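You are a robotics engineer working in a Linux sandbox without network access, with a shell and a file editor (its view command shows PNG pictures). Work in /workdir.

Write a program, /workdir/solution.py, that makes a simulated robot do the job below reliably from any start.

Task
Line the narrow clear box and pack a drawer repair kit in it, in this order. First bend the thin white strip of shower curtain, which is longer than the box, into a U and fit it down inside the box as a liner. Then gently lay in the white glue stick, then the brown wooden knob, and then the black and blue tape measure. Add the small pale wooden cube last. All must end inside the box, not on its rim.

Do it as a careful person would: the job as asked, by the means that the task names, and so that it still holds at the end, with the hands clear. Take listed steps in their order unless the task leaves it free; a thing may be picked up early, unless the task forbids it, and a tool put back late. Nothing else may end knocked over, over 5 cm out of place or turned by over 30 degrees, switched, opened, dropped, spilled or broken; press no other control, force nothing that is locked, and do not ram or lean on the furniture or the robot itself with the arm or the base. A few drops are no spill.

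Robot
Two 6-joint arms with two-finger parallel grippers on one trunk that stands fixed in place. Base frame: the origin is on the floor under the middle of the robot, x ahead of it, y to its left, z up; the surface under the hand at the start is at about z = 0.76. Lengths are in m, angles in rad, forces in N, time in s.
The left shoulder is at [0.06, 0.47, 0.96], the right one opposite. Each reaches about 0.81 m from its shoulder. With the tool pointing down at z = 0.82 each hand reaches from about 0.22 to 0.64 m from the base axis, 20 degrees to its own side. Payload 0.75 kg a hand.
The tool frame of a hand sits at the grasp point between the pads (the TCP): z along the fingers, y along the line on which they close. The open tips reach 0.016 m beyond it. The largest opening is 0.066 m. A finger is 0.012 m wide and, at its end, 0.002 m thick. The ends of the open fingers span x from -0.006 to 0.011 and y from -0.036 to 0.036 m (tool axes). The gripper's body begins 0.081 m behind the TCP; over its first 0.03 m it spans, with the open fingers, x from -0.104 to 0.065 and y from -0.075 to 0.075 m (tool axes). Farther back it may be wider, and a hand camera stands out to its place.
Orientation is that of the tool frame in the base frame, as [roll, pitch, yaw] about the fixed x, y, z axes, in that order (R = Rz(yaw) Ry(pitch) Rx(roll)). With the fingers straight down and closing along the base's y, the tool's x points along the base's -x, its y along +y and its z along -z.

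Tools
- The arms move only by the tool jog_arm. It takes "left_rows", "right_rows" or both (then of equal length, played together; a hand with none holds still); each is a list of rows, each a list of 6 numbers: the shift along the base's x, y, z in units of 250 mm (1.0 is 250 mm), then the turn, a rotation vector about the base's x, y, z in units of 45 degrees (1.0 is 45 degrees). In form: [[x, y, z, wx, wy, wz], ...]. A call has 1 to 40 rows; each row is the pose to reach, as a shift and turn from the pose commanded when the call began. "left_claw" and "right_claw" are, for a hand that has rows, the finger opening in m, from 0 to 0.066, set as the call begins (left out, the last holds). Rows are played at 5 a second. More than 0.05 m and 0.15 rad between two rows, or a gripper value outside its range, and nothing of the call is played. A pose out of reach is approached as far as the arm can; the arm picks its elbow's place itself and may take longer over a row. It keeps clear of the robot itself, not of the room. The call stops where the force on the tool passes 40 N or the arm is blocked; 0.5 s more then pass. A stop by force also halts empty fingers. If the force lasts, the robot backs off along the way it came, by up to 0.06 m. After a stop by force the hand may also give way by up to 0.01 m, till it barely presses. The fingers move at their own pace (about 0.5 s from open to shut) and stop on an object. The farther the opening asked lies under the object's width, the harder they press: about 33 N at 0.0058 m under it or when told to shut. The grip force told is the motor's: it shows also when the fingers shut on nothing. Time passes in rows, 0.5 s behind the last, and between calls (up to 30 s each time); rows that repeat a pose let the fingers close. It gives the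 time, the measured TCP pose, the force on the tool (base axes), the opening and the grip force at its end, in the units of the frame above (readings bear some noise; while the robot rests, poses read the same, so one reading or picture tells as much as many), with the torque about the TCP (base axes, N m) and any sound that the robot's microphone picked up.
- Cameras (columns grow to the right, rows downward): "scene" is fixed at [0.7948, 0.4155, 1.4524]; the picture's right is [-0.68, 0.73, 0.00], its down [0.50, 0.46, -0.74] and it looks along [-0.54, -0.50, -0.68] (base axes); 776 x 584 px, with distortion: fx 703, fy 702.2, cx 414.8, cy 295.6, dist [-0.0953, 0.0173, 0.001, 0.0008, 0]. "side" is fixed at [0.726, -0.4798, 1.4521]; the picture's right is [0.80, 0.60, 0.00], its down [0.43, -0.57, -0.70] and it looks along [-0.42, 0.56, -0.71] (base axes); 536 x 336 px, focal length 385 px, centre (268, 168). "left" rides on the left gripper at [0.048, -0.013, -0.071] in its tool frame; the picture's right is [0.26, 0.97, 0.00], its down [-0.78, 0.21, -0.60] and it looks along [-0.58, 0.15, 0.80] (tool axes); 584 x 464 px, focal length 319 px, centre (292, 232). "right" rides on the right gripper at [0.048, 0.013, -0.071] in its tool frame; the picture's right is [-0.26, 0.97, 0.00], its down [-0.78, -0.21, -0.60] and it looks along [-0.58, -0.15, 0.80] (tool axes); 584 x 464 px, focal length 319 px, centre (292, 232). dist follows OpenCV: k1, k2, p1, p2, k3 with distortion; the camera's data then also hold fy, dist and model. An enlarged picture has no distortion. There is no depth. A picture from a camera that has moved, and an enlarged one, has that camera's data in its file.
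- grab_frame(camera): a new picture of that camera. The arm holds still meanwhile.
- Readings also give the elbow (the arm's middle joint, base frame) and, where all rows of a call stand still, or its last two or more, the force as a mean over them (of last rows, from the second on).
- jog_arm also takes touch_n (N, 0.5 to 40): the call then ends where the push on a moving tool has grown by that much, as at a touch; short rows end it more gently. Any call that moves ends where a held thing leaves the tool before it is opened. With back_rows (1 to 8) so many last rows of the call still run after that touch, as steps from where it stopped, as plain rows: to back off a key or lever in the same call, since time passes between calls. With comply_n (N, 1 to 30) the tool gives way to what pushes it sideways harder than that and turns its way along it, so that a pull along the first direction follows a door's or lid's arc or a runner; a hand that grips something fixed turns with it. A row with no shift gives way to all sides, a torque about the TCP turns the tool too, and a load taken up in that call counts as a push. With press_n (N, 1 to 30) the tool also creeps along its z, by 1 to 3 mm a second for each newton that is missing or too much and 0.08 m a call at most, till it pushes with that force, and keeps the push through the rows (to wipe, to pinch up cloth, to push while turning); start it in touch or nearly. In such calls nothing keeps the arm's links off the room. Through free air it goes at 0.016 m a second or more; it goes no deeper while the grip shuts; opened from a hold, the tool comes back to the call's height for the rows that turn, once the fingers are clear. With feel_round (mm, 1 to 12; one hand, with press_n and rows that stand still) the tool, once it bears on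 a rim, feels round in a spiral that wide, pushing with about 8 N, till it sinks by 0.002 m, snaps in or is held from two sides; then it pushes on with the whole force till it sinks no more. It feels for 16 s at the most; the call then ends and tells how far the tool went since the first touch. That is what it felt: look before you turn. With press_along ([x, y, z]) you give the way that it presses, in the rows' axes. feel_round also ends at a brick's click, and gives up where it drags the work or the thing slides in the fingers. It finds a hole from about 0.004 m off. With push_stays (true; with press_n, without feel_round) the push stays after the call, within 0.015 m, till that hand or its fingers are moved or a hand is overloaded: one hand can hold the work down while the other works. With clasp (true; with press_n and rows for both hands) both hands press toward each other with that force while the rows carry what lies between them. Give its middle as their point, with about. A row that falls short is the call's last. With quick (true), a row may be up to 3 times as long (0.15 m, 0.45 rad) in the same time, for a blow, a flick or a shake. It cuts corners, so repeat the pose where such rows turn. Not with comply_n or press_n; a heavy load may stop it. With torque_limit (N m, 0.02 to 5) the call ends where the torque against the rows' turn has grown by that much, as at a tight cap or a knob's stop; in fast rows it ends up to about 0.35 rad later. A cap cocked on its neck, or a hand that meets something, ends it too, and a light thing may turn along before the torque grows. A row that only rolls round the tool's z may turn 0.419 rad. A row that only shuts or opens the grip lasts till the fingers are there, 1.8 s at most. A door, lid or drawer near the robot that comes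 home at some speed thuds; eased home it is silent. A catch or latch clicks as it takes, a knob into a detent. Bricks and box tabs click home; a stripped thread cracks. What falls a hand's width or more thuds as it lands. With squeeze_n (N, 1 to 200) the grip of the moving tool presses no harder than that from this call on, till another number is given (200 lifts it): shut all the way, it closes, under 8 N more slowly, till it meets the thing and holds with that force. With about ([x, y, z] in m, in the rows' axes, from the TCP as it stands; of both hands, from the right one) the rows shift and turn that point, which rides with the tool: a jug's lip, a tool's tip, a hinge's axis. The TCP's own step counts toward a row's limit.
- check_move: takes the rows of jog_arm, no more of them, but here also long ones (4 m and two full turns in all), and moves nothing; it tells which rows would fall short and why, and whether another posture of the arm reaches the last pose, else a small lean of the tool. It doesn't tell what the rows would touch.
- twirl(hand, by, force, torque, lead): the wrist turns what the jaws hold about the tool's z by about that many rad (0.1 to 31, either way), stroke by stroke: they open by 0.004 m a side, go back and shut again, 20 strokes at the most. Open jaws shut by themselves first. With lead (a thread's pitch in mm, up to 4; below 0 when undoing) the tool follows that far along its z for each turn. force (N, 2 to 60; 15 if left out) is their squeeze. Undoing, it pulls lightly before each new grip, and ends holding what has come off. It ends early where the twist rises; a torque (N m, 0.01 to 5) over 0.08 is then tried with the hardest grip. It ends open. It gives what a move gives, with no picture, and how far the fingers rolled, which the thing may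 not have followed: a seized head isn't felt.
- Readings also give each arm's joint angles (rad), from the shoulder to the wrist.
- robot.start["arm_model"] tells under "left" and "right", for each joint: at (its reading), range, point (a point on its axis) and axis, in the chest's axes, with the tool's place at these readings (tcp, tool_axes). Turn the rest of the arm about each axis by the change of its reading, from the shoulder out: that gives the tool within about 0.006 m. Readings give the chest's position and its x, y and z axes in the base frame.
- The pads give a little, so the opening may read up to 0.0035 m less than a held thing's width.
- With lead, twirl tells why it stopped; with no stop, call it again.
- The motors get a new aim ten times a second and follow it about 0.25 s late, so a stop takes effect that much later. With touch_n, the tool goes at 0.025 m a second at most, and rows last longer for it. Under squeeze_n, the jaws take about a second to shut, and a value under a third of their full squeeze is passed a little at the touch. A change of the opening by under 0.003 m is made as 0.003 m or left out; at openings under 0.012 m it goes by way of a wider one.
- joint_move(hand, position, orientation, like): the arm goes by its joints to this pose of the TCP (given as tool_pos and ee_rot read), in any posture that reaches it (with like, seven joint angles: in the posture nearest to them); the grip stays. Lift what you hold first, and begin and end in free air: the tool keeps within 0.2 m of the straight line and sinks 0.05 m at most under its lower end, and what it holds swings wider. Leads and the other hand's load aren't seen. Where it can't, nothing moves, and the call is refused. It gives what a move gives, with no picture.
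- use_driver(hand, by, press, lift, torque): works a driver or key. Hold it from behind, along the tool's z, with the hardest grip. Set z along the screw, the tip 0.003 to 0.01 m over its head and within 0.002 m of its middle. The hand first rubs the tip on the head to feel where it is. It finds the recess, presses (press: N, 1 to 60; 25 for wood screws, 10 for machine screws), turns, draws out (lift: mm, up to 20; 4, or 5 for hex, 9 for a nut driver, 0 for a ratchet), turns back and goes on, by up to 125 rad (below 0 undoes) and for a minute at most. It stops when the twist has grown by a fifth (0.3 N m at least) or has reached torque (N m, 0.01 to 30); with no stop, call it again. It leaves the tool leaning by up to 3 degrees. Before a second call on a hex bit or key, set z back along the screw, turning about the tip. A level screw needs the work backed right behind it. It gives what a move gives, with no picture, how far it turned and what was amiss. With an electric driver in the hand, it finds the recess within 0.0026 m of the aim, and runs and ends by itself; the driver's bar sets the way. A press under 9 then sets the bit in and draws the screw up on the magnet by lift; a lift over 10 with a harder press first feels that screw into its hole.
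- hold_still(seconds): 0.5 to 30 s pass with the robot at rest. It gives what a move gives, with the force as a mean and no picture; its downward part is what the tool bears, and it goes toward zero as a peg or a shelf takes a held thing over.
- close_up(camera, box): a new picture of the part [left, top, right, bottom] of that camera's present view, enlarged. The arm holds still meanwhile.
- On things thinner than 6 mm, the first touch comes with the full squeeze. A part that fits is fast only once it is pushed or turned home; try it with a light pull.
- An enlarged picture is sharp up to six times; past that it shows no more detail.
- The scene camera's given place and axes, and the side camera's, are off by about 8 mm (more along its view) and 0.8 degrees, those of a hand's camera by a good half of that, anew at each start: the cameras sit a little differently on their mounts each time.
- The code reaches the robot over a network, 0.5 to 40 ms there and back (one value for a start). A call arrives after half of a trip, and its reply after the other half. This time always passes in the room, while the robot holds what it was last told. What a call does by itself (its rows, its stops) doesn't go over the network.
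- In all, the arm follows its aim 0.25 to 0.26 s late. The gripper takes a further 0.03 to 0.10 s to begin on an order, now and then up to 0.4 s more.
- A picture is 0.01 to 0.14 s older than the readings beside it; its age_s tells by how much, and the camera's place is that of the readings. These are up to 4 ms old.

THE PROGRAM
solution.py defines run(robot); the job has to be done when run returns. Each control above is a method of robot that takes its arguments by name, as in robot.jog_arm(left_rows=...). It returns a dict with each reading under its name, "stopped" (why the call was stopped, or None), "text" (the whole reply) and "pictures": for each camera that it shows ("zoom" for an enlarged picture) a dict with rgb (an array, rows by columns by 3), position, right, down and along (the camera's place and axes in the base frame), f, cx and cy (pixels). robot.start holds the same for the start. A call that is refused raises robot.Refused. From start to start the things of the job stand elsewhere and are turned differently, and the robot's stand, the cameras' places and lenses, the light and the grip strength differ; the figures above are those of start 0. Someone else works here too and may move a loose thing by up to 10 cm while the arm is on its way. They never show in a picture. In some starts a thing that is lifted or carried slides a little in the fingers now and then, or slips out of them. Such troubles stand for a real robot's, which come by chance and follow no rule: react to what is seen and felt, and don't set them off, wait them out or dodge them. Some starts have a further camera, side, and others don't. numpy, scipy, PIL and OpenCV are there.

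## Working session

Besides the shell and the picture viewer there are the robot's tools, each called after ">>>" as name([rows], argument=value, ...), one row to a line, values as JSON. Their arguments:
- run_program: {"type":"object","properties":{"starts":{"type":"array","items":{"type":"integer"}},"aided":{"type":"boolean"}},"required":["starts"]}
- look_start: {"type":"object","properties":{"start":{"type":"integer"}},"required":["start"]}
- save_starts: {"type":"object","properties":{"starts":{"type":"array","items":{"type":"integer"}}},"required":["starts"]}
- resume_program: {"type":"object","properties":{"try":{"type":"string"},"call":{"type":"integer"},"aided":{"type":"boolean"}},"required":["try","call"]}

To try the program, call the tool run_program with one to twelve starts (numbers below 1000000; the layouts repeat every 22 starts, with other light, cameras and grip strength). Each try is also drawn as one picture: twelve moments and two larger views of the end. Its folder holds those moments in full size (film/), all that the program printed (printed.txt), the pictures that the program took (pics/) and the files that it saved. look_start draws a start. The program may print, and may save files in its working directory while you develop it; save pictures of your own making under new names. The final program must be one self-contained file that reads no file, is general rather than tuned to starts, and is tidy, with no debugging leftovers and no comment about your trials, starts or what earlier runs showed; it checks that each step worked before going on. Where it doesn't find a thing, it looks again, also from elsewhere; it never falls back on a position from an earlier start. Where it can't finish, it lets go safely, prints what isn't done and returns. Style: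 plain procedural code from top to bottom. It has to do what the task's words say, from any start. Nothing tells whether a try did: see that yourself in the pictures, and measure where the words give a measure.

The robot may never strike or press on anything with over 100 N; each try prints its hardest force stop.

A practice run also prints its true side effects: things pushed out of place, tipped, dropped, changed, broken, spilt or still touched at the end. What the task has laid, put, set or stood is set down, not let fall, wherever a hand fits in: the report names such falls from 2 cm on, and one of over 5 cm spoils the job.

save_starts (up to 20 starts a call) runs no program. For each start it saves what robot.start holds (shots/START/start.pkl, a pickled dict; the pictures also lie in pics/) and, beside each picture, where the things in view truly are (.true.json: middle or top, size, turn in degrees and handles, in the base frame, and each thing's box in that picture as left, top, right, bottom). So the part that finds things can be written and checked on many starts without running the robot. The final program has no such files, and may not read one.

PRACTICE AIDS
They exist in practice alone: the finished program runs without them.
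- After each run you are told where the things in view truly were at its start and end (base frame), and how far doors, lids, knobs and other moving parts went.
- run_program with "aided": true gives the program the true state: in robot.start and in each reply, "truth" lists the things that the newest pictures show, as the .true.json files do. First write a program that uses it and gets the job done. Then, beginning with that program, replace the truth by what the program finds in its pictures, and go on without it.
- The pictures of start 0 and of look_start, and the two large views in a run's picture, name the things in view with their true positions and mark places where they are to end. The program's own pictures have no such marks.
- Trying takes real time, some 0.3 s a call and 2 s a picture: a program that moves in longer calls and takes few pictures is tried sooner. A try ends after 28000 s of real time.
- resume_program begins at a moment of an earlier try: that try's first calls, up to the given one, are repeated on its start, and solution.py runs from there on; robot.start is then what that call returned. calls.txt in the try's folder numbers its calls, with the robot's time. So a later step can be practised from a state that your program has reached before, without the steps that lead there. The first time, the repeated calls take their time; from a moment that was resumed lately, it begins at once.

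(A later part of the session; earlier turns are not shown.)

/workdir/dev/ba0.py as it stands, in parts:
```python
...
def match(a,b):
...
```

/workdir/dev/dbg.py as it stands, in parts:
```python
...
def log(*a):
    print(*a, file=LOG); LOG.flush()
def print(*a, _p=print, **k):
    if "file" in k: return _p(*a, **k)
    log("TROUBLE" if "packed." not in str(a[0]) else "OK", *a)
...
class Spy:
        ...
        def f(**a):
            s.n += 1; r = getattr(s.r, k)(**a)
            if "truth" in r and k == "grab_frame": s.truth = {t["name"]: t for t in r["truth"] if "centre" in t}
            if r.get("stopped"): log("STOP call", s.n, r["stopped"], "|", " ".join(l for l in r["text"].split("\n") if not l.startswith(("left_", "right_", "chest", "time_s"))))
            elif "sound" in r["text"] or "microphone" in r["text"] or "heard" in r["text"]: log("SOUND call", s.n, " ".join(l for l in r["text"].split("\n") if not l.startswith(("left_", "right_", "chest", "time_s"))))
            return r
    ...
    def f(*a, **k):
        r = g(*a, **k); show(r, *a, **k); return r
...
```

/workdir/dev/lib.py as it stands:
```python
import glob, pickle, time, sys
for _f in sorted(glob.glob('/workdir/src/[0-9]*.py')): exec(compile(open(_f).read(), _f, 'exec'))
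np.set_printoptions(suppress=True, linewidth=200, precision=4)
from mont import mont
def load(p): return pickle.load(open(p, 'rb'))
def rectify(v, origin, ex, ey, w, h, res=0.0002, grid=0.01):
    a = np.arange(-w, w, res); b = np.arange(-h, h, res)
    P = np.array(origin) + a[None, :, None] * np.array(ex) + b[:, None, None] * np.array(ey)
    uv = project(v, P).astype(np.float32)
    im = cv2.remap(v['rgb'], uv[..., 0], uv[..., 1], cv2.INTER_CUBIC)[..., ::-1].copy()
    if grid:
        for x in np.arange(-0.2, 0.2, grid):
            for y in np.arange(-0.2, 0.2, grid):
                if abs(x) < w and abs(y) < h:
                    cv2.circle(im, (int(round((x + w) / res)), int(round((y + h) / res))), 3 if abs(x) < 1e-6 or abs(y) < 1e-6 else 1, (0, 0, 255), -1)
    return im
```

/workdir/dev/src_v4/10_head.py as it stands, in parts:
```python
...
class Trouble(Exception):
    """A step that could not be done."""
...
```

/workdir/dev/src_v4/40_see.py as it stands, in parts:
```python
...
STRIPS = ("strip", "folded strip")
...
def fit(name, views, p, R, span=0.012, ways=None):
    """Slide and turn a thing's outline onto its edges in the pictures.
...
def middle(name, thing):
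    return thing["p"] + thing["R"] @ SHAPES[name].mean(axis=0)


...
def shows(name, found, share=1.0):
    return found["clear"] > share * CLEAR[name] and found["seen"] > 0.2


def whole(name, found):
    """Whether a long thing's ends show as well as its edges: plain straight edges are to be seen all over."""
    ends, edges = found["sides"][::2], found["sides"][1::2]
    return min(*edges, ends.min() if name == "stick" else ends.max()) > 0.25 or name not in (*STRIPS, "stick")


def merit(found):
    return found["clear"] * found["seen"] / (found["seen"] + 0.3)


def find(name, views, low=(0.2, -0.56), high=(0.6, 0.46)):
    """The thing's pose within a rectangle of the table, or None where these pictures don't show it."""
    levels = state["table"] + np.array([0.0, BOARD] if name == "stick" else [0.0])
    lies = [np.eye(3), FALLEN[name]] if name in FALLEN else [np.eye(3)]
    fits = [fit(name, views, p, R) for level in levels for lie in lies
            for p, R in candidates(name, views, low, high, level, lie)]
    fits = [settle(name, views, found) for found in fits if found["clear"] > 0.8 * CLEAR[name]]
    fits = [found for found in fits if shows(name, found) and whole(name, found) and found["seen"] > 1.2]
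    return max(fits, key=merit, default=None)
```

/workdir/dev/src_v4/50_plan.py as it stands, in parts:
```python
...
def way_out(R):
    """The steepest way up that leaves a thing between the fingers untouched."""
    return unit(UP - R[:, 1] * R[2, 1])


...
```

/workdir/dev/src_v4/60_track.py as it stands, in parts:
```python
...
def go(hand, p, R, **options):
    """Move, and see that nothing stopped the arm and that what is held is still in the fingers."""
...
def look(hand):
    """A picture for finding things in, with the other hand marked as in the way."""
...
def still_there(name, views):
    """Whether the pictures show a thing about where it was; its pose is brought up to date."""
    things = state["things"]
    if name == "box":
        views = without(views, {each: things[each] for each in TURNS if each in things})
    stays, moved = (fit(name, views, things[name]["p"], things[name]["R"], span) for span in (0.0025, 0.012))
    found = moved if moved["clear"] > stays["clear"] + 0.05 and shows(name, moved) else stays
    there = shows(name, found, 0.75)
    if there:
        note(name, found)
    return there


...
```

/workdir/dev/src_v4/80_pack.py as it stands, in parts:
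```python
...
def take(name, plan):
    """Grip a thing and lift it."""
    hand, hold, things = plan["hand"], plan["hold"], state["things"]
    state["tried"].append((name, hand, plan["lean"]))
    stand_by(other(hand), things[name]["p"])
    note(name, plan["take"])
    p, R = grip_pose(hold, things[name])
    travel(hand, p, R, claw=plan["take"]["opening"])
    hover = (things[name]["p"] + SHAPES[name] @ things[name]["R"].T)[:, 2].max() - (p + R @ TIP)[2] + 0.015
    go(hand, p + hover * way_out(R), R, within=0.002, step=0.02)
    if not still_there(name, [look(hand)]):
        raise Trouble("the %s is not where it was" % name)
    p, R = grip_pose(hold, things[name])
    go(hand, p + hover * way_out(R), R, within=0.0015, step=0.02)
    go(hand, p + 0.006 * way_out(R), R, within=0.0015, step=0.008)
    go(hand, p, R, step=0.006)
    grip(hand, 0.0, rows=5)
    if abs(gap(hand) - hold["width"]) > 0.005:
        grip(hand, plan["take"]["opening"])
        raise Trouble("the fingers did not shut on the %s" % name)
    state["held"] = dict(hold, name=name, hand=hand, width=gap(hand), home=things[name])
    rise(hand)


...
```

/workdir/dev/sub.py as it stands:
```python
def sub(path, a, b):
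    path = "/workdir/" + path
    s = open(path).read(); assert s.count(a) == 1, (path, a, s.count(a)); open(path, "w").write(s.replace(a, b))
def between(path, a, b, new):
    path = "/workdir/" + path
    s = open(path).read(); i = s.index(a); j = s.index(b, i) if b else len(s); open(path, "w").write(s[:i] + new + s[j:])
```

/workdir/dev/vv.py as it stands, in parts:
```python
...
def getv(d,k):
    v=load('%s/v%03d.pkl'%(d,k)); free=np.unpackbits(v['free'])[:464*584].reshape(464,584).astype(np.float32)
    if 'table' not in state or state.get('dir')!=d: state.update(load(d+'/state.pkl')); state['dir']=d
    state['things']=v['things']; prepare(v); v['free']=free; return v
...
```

```bash
cd /workdir && grep -v "  move" runs/042_start98/log.txt | sed -n 1,200p | cut -c1-200 | grep -n -A45 "^PACK stick" | head -80; cat dev/vv.py dev/t28.py | head -70
```

```text
39:PACK stick #118
40-TAKE ('stick', 'right', 'lean 0.00', 'cost 9.1 room 0.0120 0.0022', (-1, -1)) #118
41-  look 8 r  box [0.415, -0.02, 0.79] y-76.0 t0 stick [0.262, 0.024, 0.775] y-169.0 t90
42-  fit stick [8] [ 0.2834 -0.0049  0.7692] y-90.6 moved [0. 0. 0.] clear 0.00 seen 0.00
43-  fit stick [8] [ 0.2834 -0.0049  0.7692] y-90.6 moved [0. 0. 0.] clear 0.00 seen 0.00
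44-TROUBLE Packing the stick: the stick is not where it was
45-SEARCH stick #124
46-  look 9 r  box [0.415, -0.02, 0.79] y-76.0 t0 stick [0.262, 0.024, 0.775] y-169.0 t90
47-  look 10 r  box [0.415, -0.02, 0.79] y-76.0 t0 stick [0.262, 0.024, 0.775] y-169.0 t90
48-  look 11 r  box [0.415, -0.02, 0.79] y-76.0 t0 stick [0.262, 0.024, 0.775] y-169.0 t90
49-find stick 3 (array([0.2654, 0.0192, 0.7692]), np.float64(100.2), np.float64(0.82), np.float64(3.0))
50-SEARCH -> stick
51-TAKE ('stick', 'right', 'lean 0.00', 'cost 9.1 room 0.0120 0.0022', (-1, -1)) #136
52-  look 12 r  box [0.415, -0.02, 0.79] y-76.0 t0 stick [0.262, 0.024, 0.775] y-169.0 t90
53-  fit stick [12] [0.2654 0.0192 0.7692] y-79.8 moved [0. 0. 0.] clear 0.00 seen 0.00
54-  fit stick [12] [0.2654 0.0192 0.7692] y-79.8 moved [0. 0. 0.] clear 0.00 seen 0.00
55-TROUBLE Packing the stick: the stick is not where it was
56-SEARCH stick #143
57-  look 13 l  box [0.415, -0.02, 0.79] y-76.0 t0 stick [0.262, 0.024, 0.775] y-169.0 t90
58-  look 14 l  box [0.415, -0.02, 0.79] y-76.0 t0 stick [0.262, 0.024, 0.775] y-169.0 t90
59-  look 15 l  box [0.415, -0.02, 0.79] y-76.0 t0 stick [0.262, 0.024, 0.775] y-169.0 t90
60-find stick 3 (array([0.2669, 0.0212, 0.7692]), np.float64(99.5), np.float64(0.76), np.float64(3.0))
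61-SEARCH -> stick
62-TAKE ('stick', 'right', 'lean 0.00', 'cost 9.1 room 0.0120 0.0022', (-1, -1)) #155
63-  look 16 r  box [0.415, -0.02, 0.79] y-76.0 t0 stick [0.262, 0.024, 0.775] y-169.0 t90
64-  fit stick [16] [0.2669 0.0212 0.7692] y-80.5 moved [0. 0. 0.] clear 0.00 seen 0.00
65-  fit stick [16] [0.2669 0.0212 0.7692] y-80.5 moved [0. 0. 0.] clear 0.00 seen 0.00
66-TROUBLE Packing the stick: the stick is not where it was
67-SEARCH stick #160
68-  look 17 l  box [0.415, -0.02, 0.79] y-76.0 t0 stick [0.262, 0.024, 0.775] y-169.0 t90
69-  look 18 l  box [0.415, -0.02, 0.79] y-76.0 t0 stick [0.262, 0.024, 0.775] y-169.0 t90
70-  look 19 l  box [0.415, -0.02, 0.79] y-76.0 t0 stick [0.262, 0.024, 0.775] y-169.0 t90
71-find stick 3 (array([0.267 , 0.021 , 0.7692]), np.float64(99.5), np.float64(0.75), np.float64(3.0))
72-SEARCH -> stick
73-TAKE ('stick', 'right', 'lean 0.00', 'cost 9.1 room 0.0120 0.0022', (-1, -1)) #172
74-  look 20 r  box [0.415, -0.02, 0.79] y-76.0 t0 stick [0.262, 0.024, 0.775] y-169.0 t90
75-  fit stick [20] [0.267  0.021  0.7692] y-80.5 moved [0. 0. 0.] clear 0.00 seen 0.00
76-  fit stick [20] [0.267  0.021  0.7692] y-80.5 moved [0. 0. 0.] clear 0.00 seen 0.00
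77-TROUBLE Packing the stick: the stick is not where it was
78-SEARCH stick #178
79-  look 21 l  box [0.415, -0.02, 0.79] y-76.0 t0 stick [0.262, 0.024, 0.775] y-169.0 t90
80-  look 22 l  box [0.415, -0.02, 0.79] y-76.0 t0 stick [0.262, 0.024, 0.775] y-169.0 t90
81-  look 23 l  box [0.415, -0.02, 0.79] y-76.0 t0 stick [0.262, 0.024, 0.775] y-169.0 t90
82-find stick 3 (array([0.2668, 0.0212, 0.7692]), np.float64(99.3), np.float64(0.75), np.float64(3.0))
83-SEARCH -> stick
84-TAKE ('stick', 'right', 'lean 0.00', 'cost 9.1 room 0.0120 0.0022', (-1, -1)) #190
from lib import *
def getv(d,k):
    v=load('%s/v%03d.pkl'%(d,k)); free=np.unpackbits(v['free'])[:464*584].reshape(464,584).astype(np.float32)
    if 'table' not in state or state.get('dir')!=d: state.update(load(d+'/state.pkl')); state['dir']=d
    state['things']=v['things']; prepare(v); v['free']=free; return v
def show(v,names=(),stretch=False,things=None):
    im=v['rgb'][...,::-1].copy()
    if stretch: im=cv2.cvtColor((128+stretch*cue(v,'strip')).clip(0,255).astype(np.uint8),cv2.COLOR_GRAY2BGR)
    for n in names:
        t=(things or v['things'])[n]
        for q in project(v,silhouette(v,t['p']+SHAPES[n]@t['R'].T,40)[0]): cv2.circle(im,tuple(np.round(q).clip(-999,9999).astype(int).tolist()),1,(0,0,255),-1)
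    return im
if __name__=='__main__':
    ims=[]
    for a in sys.argv[4:]:
        d,k=a.split(':'); v=getv('/workdir/runs/'+d,int(k)); ims.append(show(v,[n for n in sys.argv[2].split(',') if n],int(sys.argv[3])))
    mont(ims,'/tmp/m.png',int(sys.argv[1]),500 if int(sys.argv[1])<4 else 390)
from vv import *
for k in (8,12,16):
    v=getv('/workdir/runs/042_start98',k); t=v['things']['stick']; f=fit('stick',[v],t['p'],t['R']); print(f['p'],f['clear'],f['seen'])
```

```bash
cd /workdir/dev && OMP_NUM_THREADS=1 python3 vv.py 3 stick 0 042_start98:8 042_start98:12 042_start98:16; ls -d ../runs/04* | head -50 | tr '\n' ' '
```

```text
../runs/040_start72 ../runs/040_start73 ../runs/040_start74 ../runs/040_start75 ../runs/040_start76 ../runs/040_start77 ../runs/040_start78 ../runs/040_start79 ../runs/040_start80 ../runs/040_start81 ../runs/040_start82 ../runs/040_start83 ../runs/041_start210 ../runs/041_start214 ../runs/041_start230 ../runs/041_start255 ../runs/041_start275 ../runs/041_start294 ../runs/041_start316 ../runs/041_start317 ../runs/041_start318 ../runs/041_start87 ../runs/042_start100 ../runs/042_start104 ../runs/042_start108 ../runs/042_start214 ../runs/042_start275 ../runs/042_start65 ../runs/042_start92 ../runs/042_start93 ../runs/042_start94 ../runs/042_start95 ../runs/042_start96 ../runs/042_start98 
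```

View /tmp/m.png

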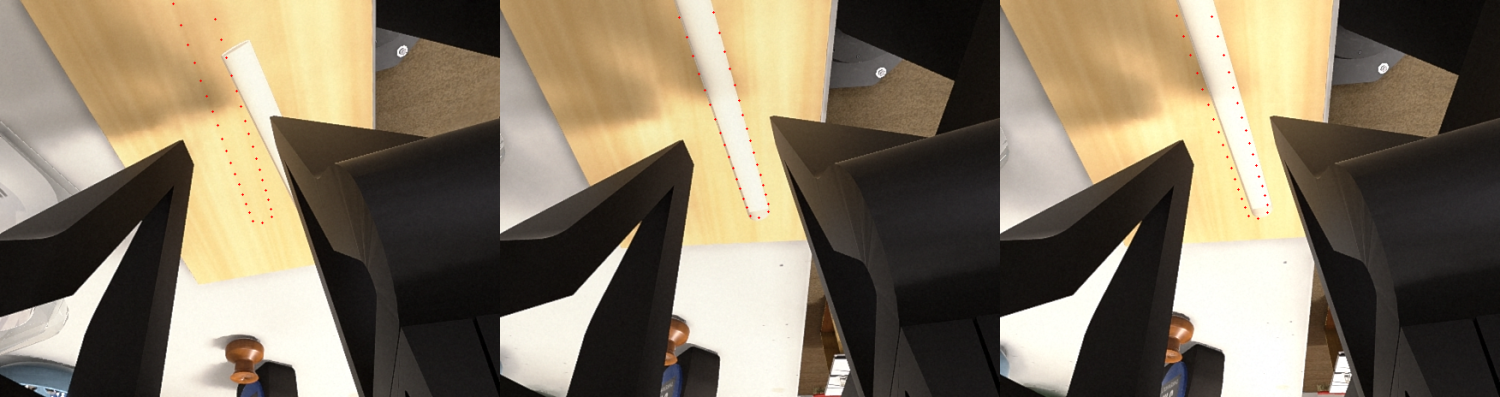

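```bash
cd /workdir/dev && cat > t29.py <<'E'
from vv import *
import re
names=sys.argv[2].split(',')
for d in sorted(glob.glob('/workdir/runs/'+sys.argv[1])):
    L=open(d+'/log.txt').read().split('\n'); cur=None
    for l in L:
        if l.startswith('TAKE'): cur=l.split("'")[1]
        m=re.match(r'  look (\d+)',l)
        if m and cur:
            if cur in names:
                v=getv(d,int(m.group(1))); t=v['things'][cur]
                a,b=(fit(cur,[v],t['p'],t['R'],s) for s in (0.0025,0.012))
                T=v['truth'] and v['truth'].get(dict(stick='glue stick',knob='old wooden knob',tape='tape measure',cube='wooden block')[cur])
                off=(np.array(T['centre'])-middle(cur,t))[:2]*1e3 if T else np.zeros(2)
                print(d[-12:],m.group(1),cur,'off',off.round(0),' | '.join('%s c%.2f s%.2f %s'%((((f['p']-t['p'])@t['R'])[:2]*1e3).round(1),f['clear'],f['seen'],f['sides'].round(2)) for f in (a,b)))
            cur=None
E
OMP_NUM_THREADS=1 python3 t29.py '04[0-2]*' stick
```

```text
/040_start72 8 stick off [-5. -3.] [-1.7  0.3] c0.78 s0.84 [0.   0.73 0.33 0.87] | [-1.7  0.2] c0.80 s0.84 [0.   0.81 0.34 0.83]
/040_start73 8 stick off [-6. 27.] [2.3 3.3] c0.09 s0.89 [ 0.   -0.02  0.    0.2 ] | [-2.3  9.9] c0.66 s0.66 [0.   0.8  0.03 0.65]
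/040_start74 8 stick off [2. 5.] [ 0.8 -0.6] c0.85 s0.85 [0.   0.88 0.53 0.83] | [ 1.  -0.5] c0.85 s0.85 [0.   0.85 0.52 0.86]
/040_start75 8 stick off [ 8. -0.] [-1.3  0.1] c0.90 s1.00 [0.55 0.91 0.7  0.89] | [-1.2  0.2] c0.91 s1.00 [0.55 0.91 0.7  0.9 ]
/040_start76 8 stick off [-4.  3.] [ 0.4 -0.5] c0.86 s0.90 [0.   0.83 0.46 0.91] | [ 0.5 -0.7] c0.86 s0.90 [0.   0.86 0.46 0.88]
/040_start77 8 stick off [ 2. -1.] [-0.4 -0.2] c0.87 s0.98 [0.58 0.84 0.5  0.91] | [-0.4 -0.2] c0.87 s0.98 [0.59 0.85 0.47 0.9 ]
/040_start78 8 stick off [2. 0.] [-1.  -0.3] c0.89 s0.86 [0.   0.87 0.58 0.9 ] | [-1.2 -0.4] c0.89 s0.86 [0.   0.9  0.57 0.87]
/040_start79 8 stick off [ 7. -2.] [1.1 0.5] c0.91 s0.91 [0.29 0.89 0.68 0.91] | [1.1 0.4] c0.91 s0.91 [0.29 0.89 0.69 0.91]
/040_start80 7 stick off [ 1. -0.] [0.8 0.5] c0.88 s0.86 [0.   0.86 0.58 0.89] | [0.8 0.4] c0.88 s0.86 [0.   0.88 0.59 0.87]
/040_start81 8 stick off [2. 1.] [-0.3  0.3] c0.84 s0.78 [0.   0.85 0.44 0.84] | [-0.3  0.4] c0.84 s0.78 [0.   0.84 0.44 0.86]
/040_start82 8 stick off [-1.  0.] [-0.2 -1.7] c0.88 s1.00 [0.52 0.89 0.65 0.88] | [-0.2 -1.5] c0.88 s1.00 [0.55 0.88 0.62 0.9 ]
/040_start83 8 stick off [4. 3.] [-2.5 -0.2] c0.86 s0.94 [0.22 0.88 0.54 0.88] | [-2.6 -0.2] c0.86 s0.94 [0.22 0.88 0.54 0.87]
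041_start210 8 stick off [3. 1.] [-0.3  0.3] c0.83 s0.85 [0.   0.8  0.56 0.86] | [-0.3  0.2] c0.84 s0.85 [0.   0.84 0.56 0.83]
041_start214 8 stick off [-0. -0.] [-0.2 -0.7] c0.91 s0.93 [0.26 0.92 0.69 0.88] | [-0.  -0.7] c0.92 s0.93 [0.29 0.91 0.7  0.9 ]
041_start230 8 stick off [-3.  3.] [ 0.8 -0.2] c0.84 s0.88 [0.   0.85 0.37 0.87] | [0.9 0. ] c0.84 s0.88 [0.   0.82 0.4  0.89]
041_start255 8 stick off [ 7. -1.] [1.4 0.8] c0.81 s0.91 [0.22 0.75 0.68 0.83] | [1.3 0.9] c0.81 s0.91 [0.22 0.74 0.67 0.83]
041_start275 8 stick off [ 2. -2.] [-0.1  0.3] c0.87 s1.00 [0.53 0.84 0.7  0.9 ] | [-0.2  0.2] c0.88 s1.00 [0.53 0.86 0.7  0.89]
041_start294 8 stick off [1. 5.] [0.8 0.8] c0.82 s0.84 [0.   0.78 0.46 0.86] | [0.9 0.7] c0.82 s0.84 [0.   0.81 0.46 0.84]
041_start316 8 stick off [2. 4.] [ 1.4 -0.8] c0.83 s0.88 [0.   0.82 0.5  0.84] | [ 1.5 -1. ] c0.84 s0.88 [0.   0.87 0.5  0.81]
041_start317 8 stick off [ 6. -1.] [-1.4  1.1] c0.90 s0.85 [0.   0.87 0.69 0.9 ] | [-2.2  1. ] c0.90 s0.85 [0.   0.89 0.68 0.89]
041_start318 8 stick off [-3.  4.] [-0.9  0.3] c0.85 s0.90 [0.   0.87 0.49 0.85] | [-0.8  0.4] c0.86 s0.90 [0.   0.86 0.49 0.87]
/041_start87 8 stick off [ 0. -4.] [ 2.1 -0.4] c0.84 s0.89 [0.   0.88 0.45 0.82] | [ 2.1 -0.3] c0.84 s0.89 [0.   0.83 0.45 0.87]
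042_start100 8 stick off [3. 0.] [-0.8 -0.1] c0.86 s1.00 [0.43 0.88 0.52 0.9 ] | [-0.8 -0.2] c0.87 s1.00 [0.45 0.9  0.51 0.89]
042_start104 8 stick off [-1. -0.] [0.6 0. ] c0.77 s0.82 [0.   0.85 0.28 0.73] | [0.4 0.2] c0.77 s0.82 [0.   0.75 0.29 0.84]
042_start108 8 stick off [ 3. -1.] [-1.9  0.4] c0.92 s0.88 [0.   0.91 0.67 0.91] | [-1.8  0.2] c0.92 s0.88 [0.   0.92 0.67 0.9 ]
042_start214 8 stick off [-0. -0.] [-0.6 -0.2] c0.79 s0.86 [0.   0.86 0.34 0.76] | [-0.7 -0.2] c0.79 s0.86 [0.   0.86 0.33 0.76]
042_start275 8 stick off [ 2. -2.] [-0.2  0.1] c0.88 s1.00 [0.54 0.87 0.69 0.88] | [-0.4  0.2] c0.88 s1.00 [0.53 0.87 0.68 0.9 ]
/042_start65 9 stick off [ 2. -3.] [ 0.4 -0.8] c0.70 s0.76 [0.18 0.72 0.25 0.68] | [-2.7 -0.9] c0.63 s0.82 [ 0.1   0.74 -0.02  0.65]
/042_start92 8 stick off [-1.  2.] [-1.3  1. ] c0.86 s1.00 [0.55 0.9  0.23 0.91] | [-1.4  0.9] c0.86 s1.00 [0.48 0.9  0.26 0.91]
/042_start93 8 stick off [-2. -2.] [-1.7 -0.4] c0.90 s0.93 [0.25 0.91 0.58 0.89] | [-1.7 -0.4] c0.90 s0.93 [0.26 0.91 0.57 0.89]
/042_start94 8 stick off [-5. -3.] [-0.8  0. ] c0.75 s0.84 [0.   0.78 0.28 0.77] | [-1.2  0. ] c0.75 s0.84 [0.   0.79 0.28 0.77]
/042_start95 7 stick off [ 2. -2.] [-0.3  0.6] c0.91 s0.90 [0.   0.91 0.68 0.89] | [-0.4  0.7] c0.92 s0.90 [0.   0.91 0.68 0.89]
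/042_start96 8 stick off [1. 5.] [ 0.7 -0.2] c0.83 s0.86 [0.   0.83 0.48 0.85] | [ 0.7 -0.2] c0.84 s0.86 [0.   0.84 0.52 0.83]
/042_start98 8 stick off [-21.  29.] [1.7 2.9] c0.07 s0.67 [ 0.    0.12  0.09 -0.  ] | [  1.1 -13.9] c0.57 s0.35 [0.   0.55 0.   0.56]
/042_start98 12 stick off [-3.  5.] [ 1.4 -0.3] c0.90 s0.62 [0.   0.89 0.   0.87] | [-3.1 -0.3] c0.89 s0.62 [0.   0.9  0.   0.85]
/042_start98 16 stick off [-5.  3.] [-1.2 -2.3] c0.89 s0.57 [0.   0.88 0.   0.86] | [10.5 -2.2] c0.88 s0.57 [0.   0.88 0.26 0.85]
/042_start98 20 stick off [-5.  3.] [ 1.9 -2.3] c0.89 s0.55 [0.   0.9  0.   0.85] | [13.8 -2.1] c0.89 s0.55 [0.   0.89 0.29 0.85]
/042_start98 24 stick off [-5.  3.] [-1.8 -2.2] c0.90 s0.59 [0.   0.9  0.   0.86] | [12.7 -2.1] c0.88 s0.59 [0.   0.89 0.3  0.85]
/042_start98 28 stick off [-5.  3.] [-1.2 -2.3] c0.89 s0.55 [0.   0.89 0.   0.86] | [13.2 -2.2] c0.89 s0.55 [0.   0.89 0.29 0.85]
/042_start98 32 stick off [-5.  3.] [-2.1 -2.2] c0.89 s0.58 [0.   0.89 0.   0.86] | [12.4 -2.1] c0.90 s0.56 [0.   0.9  0.29 0.85]
```

```bash
cd /workdir/dev && OMP_NUM_THREADS=1 python3 t29.py '04[0-2]*' knob,tape,cube | awk '{c=$0; if (c ~ /c0\.[0-5]/ || c ~ /off \[ *-?[0-9][0-9]\./ || c ~ /[ -][0-9][0-9]\.\]/) print}' | cut -c1-170; cat > t30.py <<'E'
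from vv import *
import re
for d in sorted(glob.glob('/workdir/runs/'+sys.argv[1])):
    L=open(d+'/log.txt').read().split('\n'); ks=None
    for l in L:
        if l.startswith('PINCH_STRIP') and '->' not in l: ks=[]
        m=re.match(r'  look (\d+)',l)
        if m and ks is not None:
            ks.append(int(m.group(1)))
            if len(ks)==2:
                vs=[getv(d,k) for k in ks]; t=vs[0]['things']['strip']
                a,b=(fit('strip',vs,t['p'],t['R'],s) for s in (0.0025,0.012))
                print(d[-12:],ks,' | '.join('%s c%.2f s%.2f %s'%((((f['p']-t['p'])@t['R'])[:2]*1e3).round(1),f['clear'],f['seen'],f['sides'].round(2)) for f in (a,b)))
                ks=None
E
OMP_NUM_THREADS=1 python3 t30.py '04[0-2]*'
```

```text
/040_start72 13 knob off [-3. -3.] [-1.3 -0.4] c0.56 s1.00 [0.24 0.47 0.77 0.66] | [-1.  -0.3] c0.57 s1.00 [0.22 0.52 0.74 0.64]
/040_start72 18 tape off [-3. -5.] [-1.8 -0.4] c0.46 s0.84 [0.35 0.3  0.64 0.51] | [-1.9 -0.4] c0.46 s0.84 [0.35 0.3  0.65 0.5 ]
/040_start72 23 tape off [-2. -4.] [-1.2 -0.4] c0.46 s0.81 [0.34 0.28 0.66 0.53] | [-1.2 -0.4] c0.46 s0.81 [0.36 0.28 0.65 0.53]
/040_start73 18 tape off [ 2. -3.] [-0.2  0. ] c0.58 s1.00 [0.73 0.58 0.41 0.35] | [-0.2  0. ] c0.59 s1.00 [0.72 0.59 0.44 0.35]
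/040_start74 18 tape off [-2.  7.] [-2.6 -0.3] c0.42 s0.64 [-0.11  0.18  0.18  0.74] | [-8.1  1.4] c0.37 s0.70 [-0.    0.58  0.39  0.15]
/040_start75 18 tape off [ 8. -0.] [-0.1 -0.7] c0.45 s1.00 [0.74 0.08 0.13 0.61] | [-0.2 -0.7] c0.45 s1.00 [0.74 0.08 0.15 0.6 ]
/040_start76 18 tape off [-8.  3.] [-1.3 -2.3] c0.42 s1.00 [0.66 0.17 0.1  0.48] | [-1.4 -2.3] c0.42 s1.00 [0.63 0.19 0.12 0.49]
/040_start77 18 tape off [ 3. -2.] [-1.3 -1.6] c0.44 s0.91 [0.71 0.15 0.3  0.56] | [-0.4  1. ] c0.38 s0.90 [0.67 0.43 0.01 0.12]
/040_start78 18 tape off [ 2. -1.] [-2.9 -1.1] c0.46 s0.84 [0.27 0.21 0.73 0.63] | [-2.8 -1.1] c0.46 s0.83 [0.27 0.21 0.73 0.63]
/040_start79 18 tape off [ 6. -2.] [-0.7  0.4] c0.49 s1.00 [0.4  0.58 0.7  0.27] | [-0.8  0.5] c0.49 s1.00 [0.39 0.61 0.71 0.24]
/040_start80 17 tape off [ 1. -1.] [-0.3 -0.3] c0.53 s1.00 [0.69 0.12 0.54 0.7 ] | [-0.4 -0.3] c0.53 s1.00 [0.71 0.11 0.54 0.69]
/040_start81 13 knob off [1. 1.] [-0.6  1. ] c0.59 s1.00 [0.66 0.64 0.16 0.6 ] | [-0.5  1. ] c0.59 s1.00 [0.72 0.62 0.08 0.62]
/040_start81 18 tape off [1. 1.] [-1.1  0.8] c0.36 s0.68 [0.   0.72 0.2  0.09] | [-4.8  0.6] c0.29 s0.85 [0.64 0.05 0.15 0.27]
/040_start82 18 tape off [-2.  1.] [-0.9 -1.6] c0.47 s1.00 [0.56 0.12 0.46 0.69] | [-0.2 -2. ] c0.46 s1.00 [0.79 0.05 0.09 0.64]
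/040_start83 18 tape off [3. 3.] [-0.8  0.7] c0.49 s0.66 [0.13 0.73 0.22 0.34] | [-0.8  0.7] c0.49 s0.66 [0.13 0.73 0.22 0.35]
041_start210 18 tape off [ 2. -1.] [-2.1 -1. ] c0.48 s0.79 [0.52 0.15 0.68 0.62] | [-2.  -0.6] c0.47 s0.80 [0.48 0.18 0.68 0.57]
041_start210 25 tape off [ 3. -1.] [-1.6 -0.7] c0.47 s0.77 [0.46 0.16 0.73 0.59] | [-1.7 -0.9] c0.48 s0.78 [0.48 0.18 0.69 0.59]
041_start214 13 knob off [-1.  0.] [-1.2 -0.4] c0.56 s1.00 [0.3  0.52 0.76 0.54] | [-1.1 -0.4] c0.56 s1.00 [0.32 0.5  0.73 0.57]
041_start214 18 tape off [-2. -0.] [ 0.3 -0.8] c0.43 s1.00 [0.61 0.19 0.   0.63] | [ 0.4 -0.4] c0.45 s1.00 [0.65 0.18 0.01 0.63]
041_start214 33 cube off [-19.  66.] [0. 0.] c0.00 s1.00 [0. 0. 0. 0.] | [0. 0.] c0.00 s1.00 [0. 0. 0. 0.]
041_start230 13 knob off [-6.  3.] [0. 0.] c0.58 s1.00 [0.8  0.64 0.01 0.52] | [0. 0.] c0.58 s1.00 [0.8  0.64 0.01 0.52]
041_start230 18 tape off [-8.  3.] [-1.5 -2. ] c0.40 s0.95 [0.67 0.11 0.13 0.52] | [-1.3 -2. ] c0.40 s0.95 [0.7  0.13 0.05 0.51]
041_start255 13 knob off [ 42. -70.] [0. 0.] c0.00 s1.00 [0. 0. 0. 0.] | [0. 0.] c0.00 s1.00 [0. 0. 0. 0.]
041_start255 23 tape off [ 5. -2.] [-0.9  0.9] c0.50 s1.00 [0.39 0.57 0.72 0.29] | [-1.2  1.1] c0.49 s1.00 [0.36 0.63 0.7  0.26]
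041_start275 18 tape off [ 4. -4.] [-1.8 -0.5] c0.49 s1.00 [0.57 0.2  0.67 0.59] | [-1.9 -0.6] c0.50 s1.00 [0.57 0.2  0.67 0.62]
041_start294 18 tape off [-1.  7.] [-1.3  1.1] c0.44 s0.60 [0.   0.71 0.26 0.25] | [-1.3 -0.5] c0.38 s0.64 [0.03 0.15 0.2  0.75]
041_start316 13 knob off [-0.  5.] [0.2 0.9] c0.54 s1.00 [0.76 0.59 0.01 0.48] | [0.3 0.8] c0.54 s1.00 [0.75 0.54 0.   0.54]
041_start316 18 tape off [-1.  6.] [-2.5  0. ] c0.41 s0.60 [-0.09  0.2   0.19  0.66] | [-7.5  2.2] c0.36 s0.66 [0.   0.54 0.36 0.16]
041_start317 13 knob off [ -7. -94.] [0. 0.] c0.00 s1.00 [0. 0. 0. 0.] | [0. 0.] c0.00 s1.00 [0. 0. 0. 0.]
041_start317 22 tape off [ 8. -1.] [0.5 1.3] c0.46 s0.88 [0.63 0.7  0.06 0.11] | [ 0.  -1.4] c0.37 s0.99 [0.61 0.06 0.1  0.5 ]
041_start318 18 tape off [-9.  4.] [-0.7 -1.7] c0.41 s0.86 [0.68 0.17 0.11 0.54] | [-1.4 -1. ] c0.40 s0.90 [0.47 0.2  0.21 0.61]
/041_start87 18 tape off [ 4. -6.] [-0.  -0.3] c0.39 s0.85 [0.46 0.2  0.26 0.58] | [ 0.2 -0.3] c0.40 s0.85 [0.46 0.2  0.25 0.58]
042_start100 18 tape off [ 3. -1.] [-1.6 -0.6] c0.47 s1.00 [0.47 0.15 0.7  0.66] | [-1.6 -0.8] c0.47 s1.00 [0.45 0.16 0.71 0.66]
042_start104 18 tape off [-3.  0.] [ 0.5 -0.7] c0.45 s1.00 [0.73 0.03 0.04 0.62] | [ 0.7 -0.7] c0.46 s1.00 [0.73 0.03 0.03 0.65]
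042_start108 18 tape off [ 3. -2.] [-0.4  0.1] c0.45 s1.00 [0.66 0.12 0.11 0.59] | [-0.5  0.1] c0.45 s1.00 [0.67 0.11 0.12 0.57]
042_start214 13 knob off [-1.  1.] [-1.7 -0.4] c0.50 s1.00 [0.2  0.47 0.77 0.51] | [0.5 0. ] c0.50 s1.00 [ 0.7   0.54 -0.01  0.46]
042_start214 18 tape off [-3. -0.] [ 0.3 -0.8] c0.45 s1.00 [0.62 0.19 0.   0.65] | [ 0.2 -0.7] c0.45 s1.00 [0.63 0.18 0.   0.64]
042_start275 18 tape off [ 3. -4.] [-2.2 -1.2] c0.52 s1.00 [0.67 0.16 0.65 0.63] | [-2.2 -1.2] c0.52 s1.00 [0.67 0.15 0.64 0.64]
/042_start65 19 tape off [ 6. -6.] [ 0.2 -0.5] c0.45 s0.89 [0.5  0.34 0.25 0.53] | [ 0.1 -0.5] c0.45 s0.90 [0.49 0.33 0.27 0.54]
/042_start92 13 knob off [-4.  3.] [ 0.7 -1.1] c0.50 s1.00 [ 0.72  0.5  -0.    0.48] | [ 0.6 -1.1] c0.50 s1.00 [ 0.75  0.52 -0.    0.44]
/042_start92 18 tape off [-4.  3.] [-2.4  0.5] c0.53 s0.56 [0.   0.72 0.71 0.24] | [-1.6 -1.1] c0.42 s0.60 [0.   0.26 0.42 0.54]
/042_start93 18 tape off [-1. -3.] [-0.3  0.4] c0.55 s1.00 [0.48 0.55 0.67 0.44] | [-0.5  0.5] c0.55 s1.00 [0.48 0.56 0.69 0.43]
/042_start94 18 tape off [-3. -4.] [-0.3  0.8] c0.50 s0.74 [0.51 0.53 0.65 0.28] | [-0.4  0.8] c0.50 s0.74 [0.49 0.56 0.66 0.26]
/042_start95 12 knob off [ 3. -3.] [-0.7  0.3] c0.59 s1.00 [0.36 0.65 0.71 0.5 ] | [-0.7  0.1] c0.59 s1.00 [0.32 0.52 0.72 0.63]
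/042_start95 17 tape off [ 2. -3.] [-0.5  0.4] c0.52 s1.00 [0.47 0.61 0.7  0.26] | [-0.7  0.5] c0.52 s1.00 [0.5  0.62 0.71 0.23]
/042_start96 13 knob off [ 72. -50.] [0. 0.] c0.00 s1.00 [0. 0. 0. 0.] | [0. 0.] c0.00 s1.00 [0. 0. 0. 0.]
/042_start96 23 tape off [-2.  8.] [-1.3 -0.8] c0.41 s0.59 [-0.09  0.17  0.2   0.66] | [-0.7 -1. ] c0.40 s0.59 [0.   0.11 0.22 0.67]
/040_start72 [1, 2] [0.1 0.8] c0.89 s1.42 [0.67 0.86 0.86 0.87] | [0.1 1.2] c0.88 s1.43 [0.68 0.84 0.86 0.86]
/040_start73 [1, 2] [0.1 0.8] c0.84 s1.42 [0.55 0.85 0.79 0.83] | [0.1 0.8] c0.85 s1.42 [0.55 0.85 0.79 0.83]
/040_start74 [1, 2] [-0.  -0.8] c0.88 s1.40 [0.61 0.87 0.83 0.87] | [-0.  -0.4] c0.87 s1.40 [0.63 0.85 0.82 0.87]
/040_start75 [1, 2] [0. 0.] c0.75 s1.22 [0.22 0.73 0.72 0.79] | [0. 0.] c0.75 s1.22 [0.22 0.73 0.71 0.79]
/040_start76 [1, 2] [-0.7  1.7] c0.79 s1.15 [0.34 0.77 0.78 0.83] | [-1.1  1.9] c0.79 s1.15 [0.31 0.76 0.76 0.83]
/040_start77 [1, 2] [-0.8  0.9] c0.80 s1.13 [0.41 0.77 0.78 0.81] | [-0.4  0.6] c0.80 s1.13 [0.43 0.77 0.73 0.82]
/040_start78 [1, 2] [0.1 0.8] c0.84 s1.28 [0.53 0.82 0.79 0.85] | [0.1 0.8] c0.84 s1.28 [0.53 0.81 0.79 0.85]
/040_start79 [1, 2] [0. 0.] c0.88 s1.26 [0.69 0.87 0.73 0.86] | [0. 0.] c0.88 s1.26 [0.69 0.87 0.73 0.86]
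/040_start80 [1, 2] [0. 0.] c0.88 s1.40 [0.63 0.89 0.82 0.85] | [0. 0.] c0.88 s1.40 [0.6  0.89 0.82 0.86]
/040_start81 [1, 2] [-0.8  0.1] c0.84 s1.09 [0.45 0.84 0.76 0.85] | [-0.8  0.1] c0.84 s1.09 [0.45 0.84 0.77 0.85]
/040_start82 [1, 2] [-0.8  0.1] c0.81 s1.25 [0.47 0.79 0.77 0.81] | [0. 0.] c0.81 s1.24 [0.62 0.79 0.61 0.82]
/040_start83 [1, 2] [-0.8  0.1] c0.87 s1.49 [0.55 0.91 0.79 0.85] | [-1.2  0.1] c0.86 s1.49 [0.48 0.9  0.8  0.84]
041_start210 [1, 2] [0.1 0.8] c0.84 s1.37 [0.62 0.82 0.78 0.83] | [0.1 0.8] c0.84 s1.37 [0.6  0.81 0.78 0.84]
041_start214 [1, 2] [-0.9 -0.8] c0.80 s1.24 [0.51 0.72 0.74 0.84] | [-1.4 -0.5] c0.80 s1.25 [0.48 0.73 0.76 0.84]
041_start230 [1, 2] [0. 0.] c0.84 s1.11 [0.52 0.82 0.76 0.85] | [0. 0.] c0.84 s1.11 [0.52 0.82 0.76 0.85]
041_start255 [1, 2] [-0.8  0.1] c0.81 s1.09 [0.18 0.76 0.78 0.85] | [-0.8  0.1] c0.81 s1.09 [0.19 0.75 0.78 0.86]
041_start275 [1, 2] [0.1 0.8] c0.78 s1.11 [0.42 0.66 0.77 0.84] | [0.  0.6] c0.78 s1.10 [0.43 0.64 0.77 0.84]
041_start294 [1, 2] [-0.8  0.9] c0.86 s1.32 [0.6  0.84 0.82 0.84] | [-0.7  0.8] c0.86 s1.32 [0.6  0.84 0.82 0.84]
041_start316 [1, 2] [-0.1 -1.7] c0.85 s1.44 [0.6  0.84 0.82 0.82] | [-0.1 -1.8] c0.84 s1.44 [0.6  0.82 0.82 0.83]
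041_start317 [1, 2] [0.1 1.6] c0.86 s1.39 [0.65 0.89 0.76 0.83] | [0.1 0.9] c0.87 s1.38 [0.65 0.89 0.81 0.82]
041_start318 [1, 2] [0. 0.] c0.84 s1.20 [0.45 0.82 0.73 0.86] | [0. 0.] c0.84 s1.20 [0.45 0.82 0.73 0.86]
/041_start87 [1, 2] [0.9 0.8] c0.84 s1.23 [0.59 0.86 0.68 0.82] | [0.5 1.2] c0.83 s1.23 [0.58 0.81 0.77 0.82]
042_start100 [1, 2] [0. 0.] c0.83 s1.25 [0.51 0.82 0.73 0.83] | [0. 0.] c0.83 s1.25 [0.51 0.82 0.73 0.83]
042_start104 [1, 2] [0.1 0.8] c0.84 s1.43 [0.55 0.82 0.83 0.83] | [0.1 0.8] c0.84 s1.43 [0.55 0.82 0.83 0.83]
042_start108 [1, 2] [0.1 0.8] c0.86 s1.41 [0.71 0.86 0.76 0.84] | [0.1 0.8] c0.86 s1.41 [0.71 0.87 0.77 0.84]
042_start214 [1, 2] [-0.9 -0.8] c0.80 s1.22 [0.46 0.71 0.77 0.85] | [-0.8 -0.5] c0.79 s1.22 [0.45 0.71 0.77 0.85]
042_start275 [1, 2] [-0.8  0.9] c0.76 s1.04 [0.34 0.63 0.77 0.83] | [-0.3  1.4] c0.74 s1.06 [0.4  0.61 0.69 0.82]
/042_start65 [1, 2] [-0.1 -0.8] c0.78 s1.21 [0.65 0.77 0.12 0.79] | [-0.  -0.4] c0.77 s1.22 [0.64 0.76 0.12 0.78]
/042_start92 [1, 2] [-0.8  0.1] c0.87 s1.46 [0.64 0.84 0.85 0.85] | [-0.4  0. ] c0.87 s1.46 [0.66 0.86 0.81 0.84]
/042_start93 [1, 2] [-0.9 -0.8] c0.87 s1.18 [0.56 0.88 0.78 0.85] | [-0.4 -0.4] c0.86 s1.19 [0.58 0.87 0.74 0.84]
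/042_start94 [1, 2] [-0.8  0.1] c0.87 s1.32 [0.57 0.85 0.86 0.85] | [-0.9 -0.7] c0.89 s1.30 [0.58 0.89 0.85 0.86]
/042_start95 [1, 2] [0.1 0.8] c0.86 s1.39 [0.57 0.82 0.87 0.86] | [0.1 1.2] c0.86 s1.39 [0.61 0.79 0.87 0.87]
/042_start96 [1, 2] [-0.8  0. ] c0.88 s1.41 [0.57 0.88 0.85 0.86] | [-0.4  0. ] c0.88 s1.40 [0.58 0.88 0.84 0.86]
/042_start98 [1, 2] [-0.9 -0.8] c0.87 s1.34 [0.46 0.87 0.82 0.88] | [-0.4 -0.6] c0.86 s1.33 [0.5  0.86 0.78 0.87]
```

```bash
cd /workdir/dev && cat > /tmp/ed.py <<'E'
from sub import *
between('/workdir/src/40_see.py','def whole(','def merit(','''def whole(name, found, ends=max):
    """Whether one of a long thing's ends (or, with min, each) shows besides its edges: plain edges are all over."""
    return name not in (*STRIPS, "stick") or min(*found["sides"][1::2], ends(found["sides"][::2])) > 0.25


''')
sub('/workdir/src/40_see.py','''    fits = [found for found in fits if shows(name, found) and whole(name, found) and found["seen"] > 1.2]
''','''    ends = min if name == "stick" else max
    fits = [found for found in fits if shows(name, found) and whole(name, found, ends) and found["seen"] > 1.2]
''')
sub('/workdir/src/60_track.py','there = shows(name, found, 0.75)','there = shows(name, found, 0.75) and whole(name, found)')
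sub('/workdir/src/80_pack.py','''    go(hand, p + hover * way_out(R), R, within=0.002, step=0.02)
    if not still_there(name, [look(hand)]):
        raise Trouble("the %s is not where it was" % name)
''','''    for height in (hover, hover + 0.04):
        go(hand, p + height * way_out(R), R, within=0.002, step=0.02)
        if still_there(name, [look(hand)]):
            break
    else:
        raise Trouble("the %s is not where it was" % name)
''')
E
cat sub.py; PYTHONPATH=. python3 /tmp/ed.py; grep -n -A4 "^def whole" ../src/40_see.py; cat t19.py e21.py
```

```text
def sub(path, a, b):
    path = "/workdir/" + path
    s = open(path).read(); assert s.count(a) == 1, (path, a, s.count(a)); open(path, "w").write(s.replace(a, b))
def between(path, a, b, new):
    path = "/workdir/" + path
    s = open(path).read(); i = s.index(a); j = s.index(b, i) if b else len(s); open(path, "w").write(s[:i] + new + s[j:])
219:def whole(name, found):
220-    """Whether a long thing's ends show as well as its edges: plain straight edges are to be seen all over."""
221-    ends, edges = found["sides"][::2], found["sides"][1::2]
222-    return min(*edges, ends.min() if name == "stick" else ends.max()) > 0.25 or name not in (*STRIPS, "stick")
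223-
from t14 import *
CASES=['031_start36:0','031_start37:0','031_start38:1','031_start39:0','031_start40:0','031_start41:0','031_start43:0','031_start44:0','032_start48:0','033_start68:0','033_start66:0','033_start69:0','033_start70:0','033_start71:0','033_start67:0','033_start60:0']
def case(a):
    d,n=a.split(':'); d='/workdir/runs/'+d; g=groups(d)[int(n)]; V=[getv(d,k) for k in g]
    t=next(v['truth']['shower curtain scrap'] for v in V if 'shower curtain scrap' in v['truth'])
    tb=next(v['truth']['ring box'] for v in V if 'ring box' in v['truth']); off=np.r_[(V[0]['things']['box']['p']-tb['centre'])[:2],state['table']-0.76]
    return V,np.array(t['centre'])+off,np.array(t['own_corners'])+off
if __name__=='__main__':
  ims=[]
  for a in CASES:
    V,c,cor=case(a); cell=0.001
    P=np.stack(np.meshgrid(c[0]+np.arange(-0.14,0.14,cell),c[1]+np.arange(-0.14,0.14,cell),[state['table']+0.008],indexing='ij'),-1)[:,:,0]
    M=[]
    for v in V:
        px=project(v,P); fr=sample_at(v['free'],px)>0.9; col=sample_at(v['colour'],px); col[~fr]=np.nan
        col=col-np.nanmedian(col.reshape(-1,3),axis=0); M.append(col)
    m=np.nan_to_num(np.nanmedian(M,axis=0),nan=-1)
    im=(128+400*m.mean(axis=2,keepdims=True)+1500*(m-m.mean(axis=2,keepdims=True))).clip(0,255).astype(np.uint8)[...,::-1].copy()
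    for k,q in enumerate(cor): cv2.circle(im,(int((q[1]-c[1]+0.14)/cell),int((q[0]-c[0]+0.14)/cell)),2,(0,0,255) if k<2 else (255,0,0),-1)
    cv2.putText(im,a[1:3]+a[9:]+' %d'%len(V),(2,12),0,0.45,(0,255,0)); ims.append(im)
  mont(ims,'/tmp/m.png',4,370)

import re
S = int(re.findall(r"start(\d+)", os.getcwd())[-1])
def main(robot):
    global drape
    state.update(robot=robot, reply=robot.start, things={}, packed=[], tried=[], held=None)
    for hand in HANDS: state[hand] = make_arm(robot.start, hand)
    look_over_table()
    d0, done = drape, []
    def drape(hand, flip, lean):
        if done: return d0(hand, flip, lean)
        done.append(1); V = S % 6; log("VARIANT", V)
        poses = drape_poses(hand, flip, lean)[0]
        path = line(hand, poses[:1], 0.02)
        if V < 5:
            n = int(len(path) * (0.0, 0.25, 0.5, 0.75, 0.95)[V])
            if n: play(hand, path[:n])
            play(hand, path[n:n + 4], claw=0.01)
        else:
            for k, pose in enumerate(poses[:4]): go(hand, *pose, step=0.009 if k else 0.02)
            grip(hand, 0.01)
        grip(hand, 0.0); go(hand, *tool_pose(hand))
    line_box()
    CUR[0] = "after"
    robot.hold_still(seconds=10); look("right")
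_run = mainTraceback (most recent call last):
  File "/tmp/ed.py", line 2, in <module>
    between('/workdir/src/40_see.py','def whole(','def merit(','''def whole(name, found, ends=max):
    ~~~~~~~^^^^^^^^^^^^^^^^^^^^^^^^^^^^^^^^^^^^^^^^^^^^^^^^^^^^^^^^^^^^^^^^^^^^^^^^^^^^^^^^^^^^^^^^
        """Whether one of a long thing's ends (or, with min, each) shows besides its edges: plain edges are all over."""
        ^^^^^^^^^^^^^^^^^^^^^^^^^^^^^^^^^^^^^^^^^^^^^^^^^^^^^^^^^^^^^^^^^^^^^^^^^^^^^^^^^^^^^^^^^^^^^^^^^^^^^^^^^^^^^^^^
    ...<2 lines>...
    
    
    ''')
    ^^^^
  File "/workdir/dev/sub.py", line 6, in between
    s = open(path).read(); i = s.index(a); j = s.index(b, i) if b else len(s); open(path, "w").write(s[:i] + new + s[j:])
        ~~~~^^^^^^
FileNotFoundError: [Errno 2] No such file or directory: '/workdir//workdir/src/40_see.py'
```

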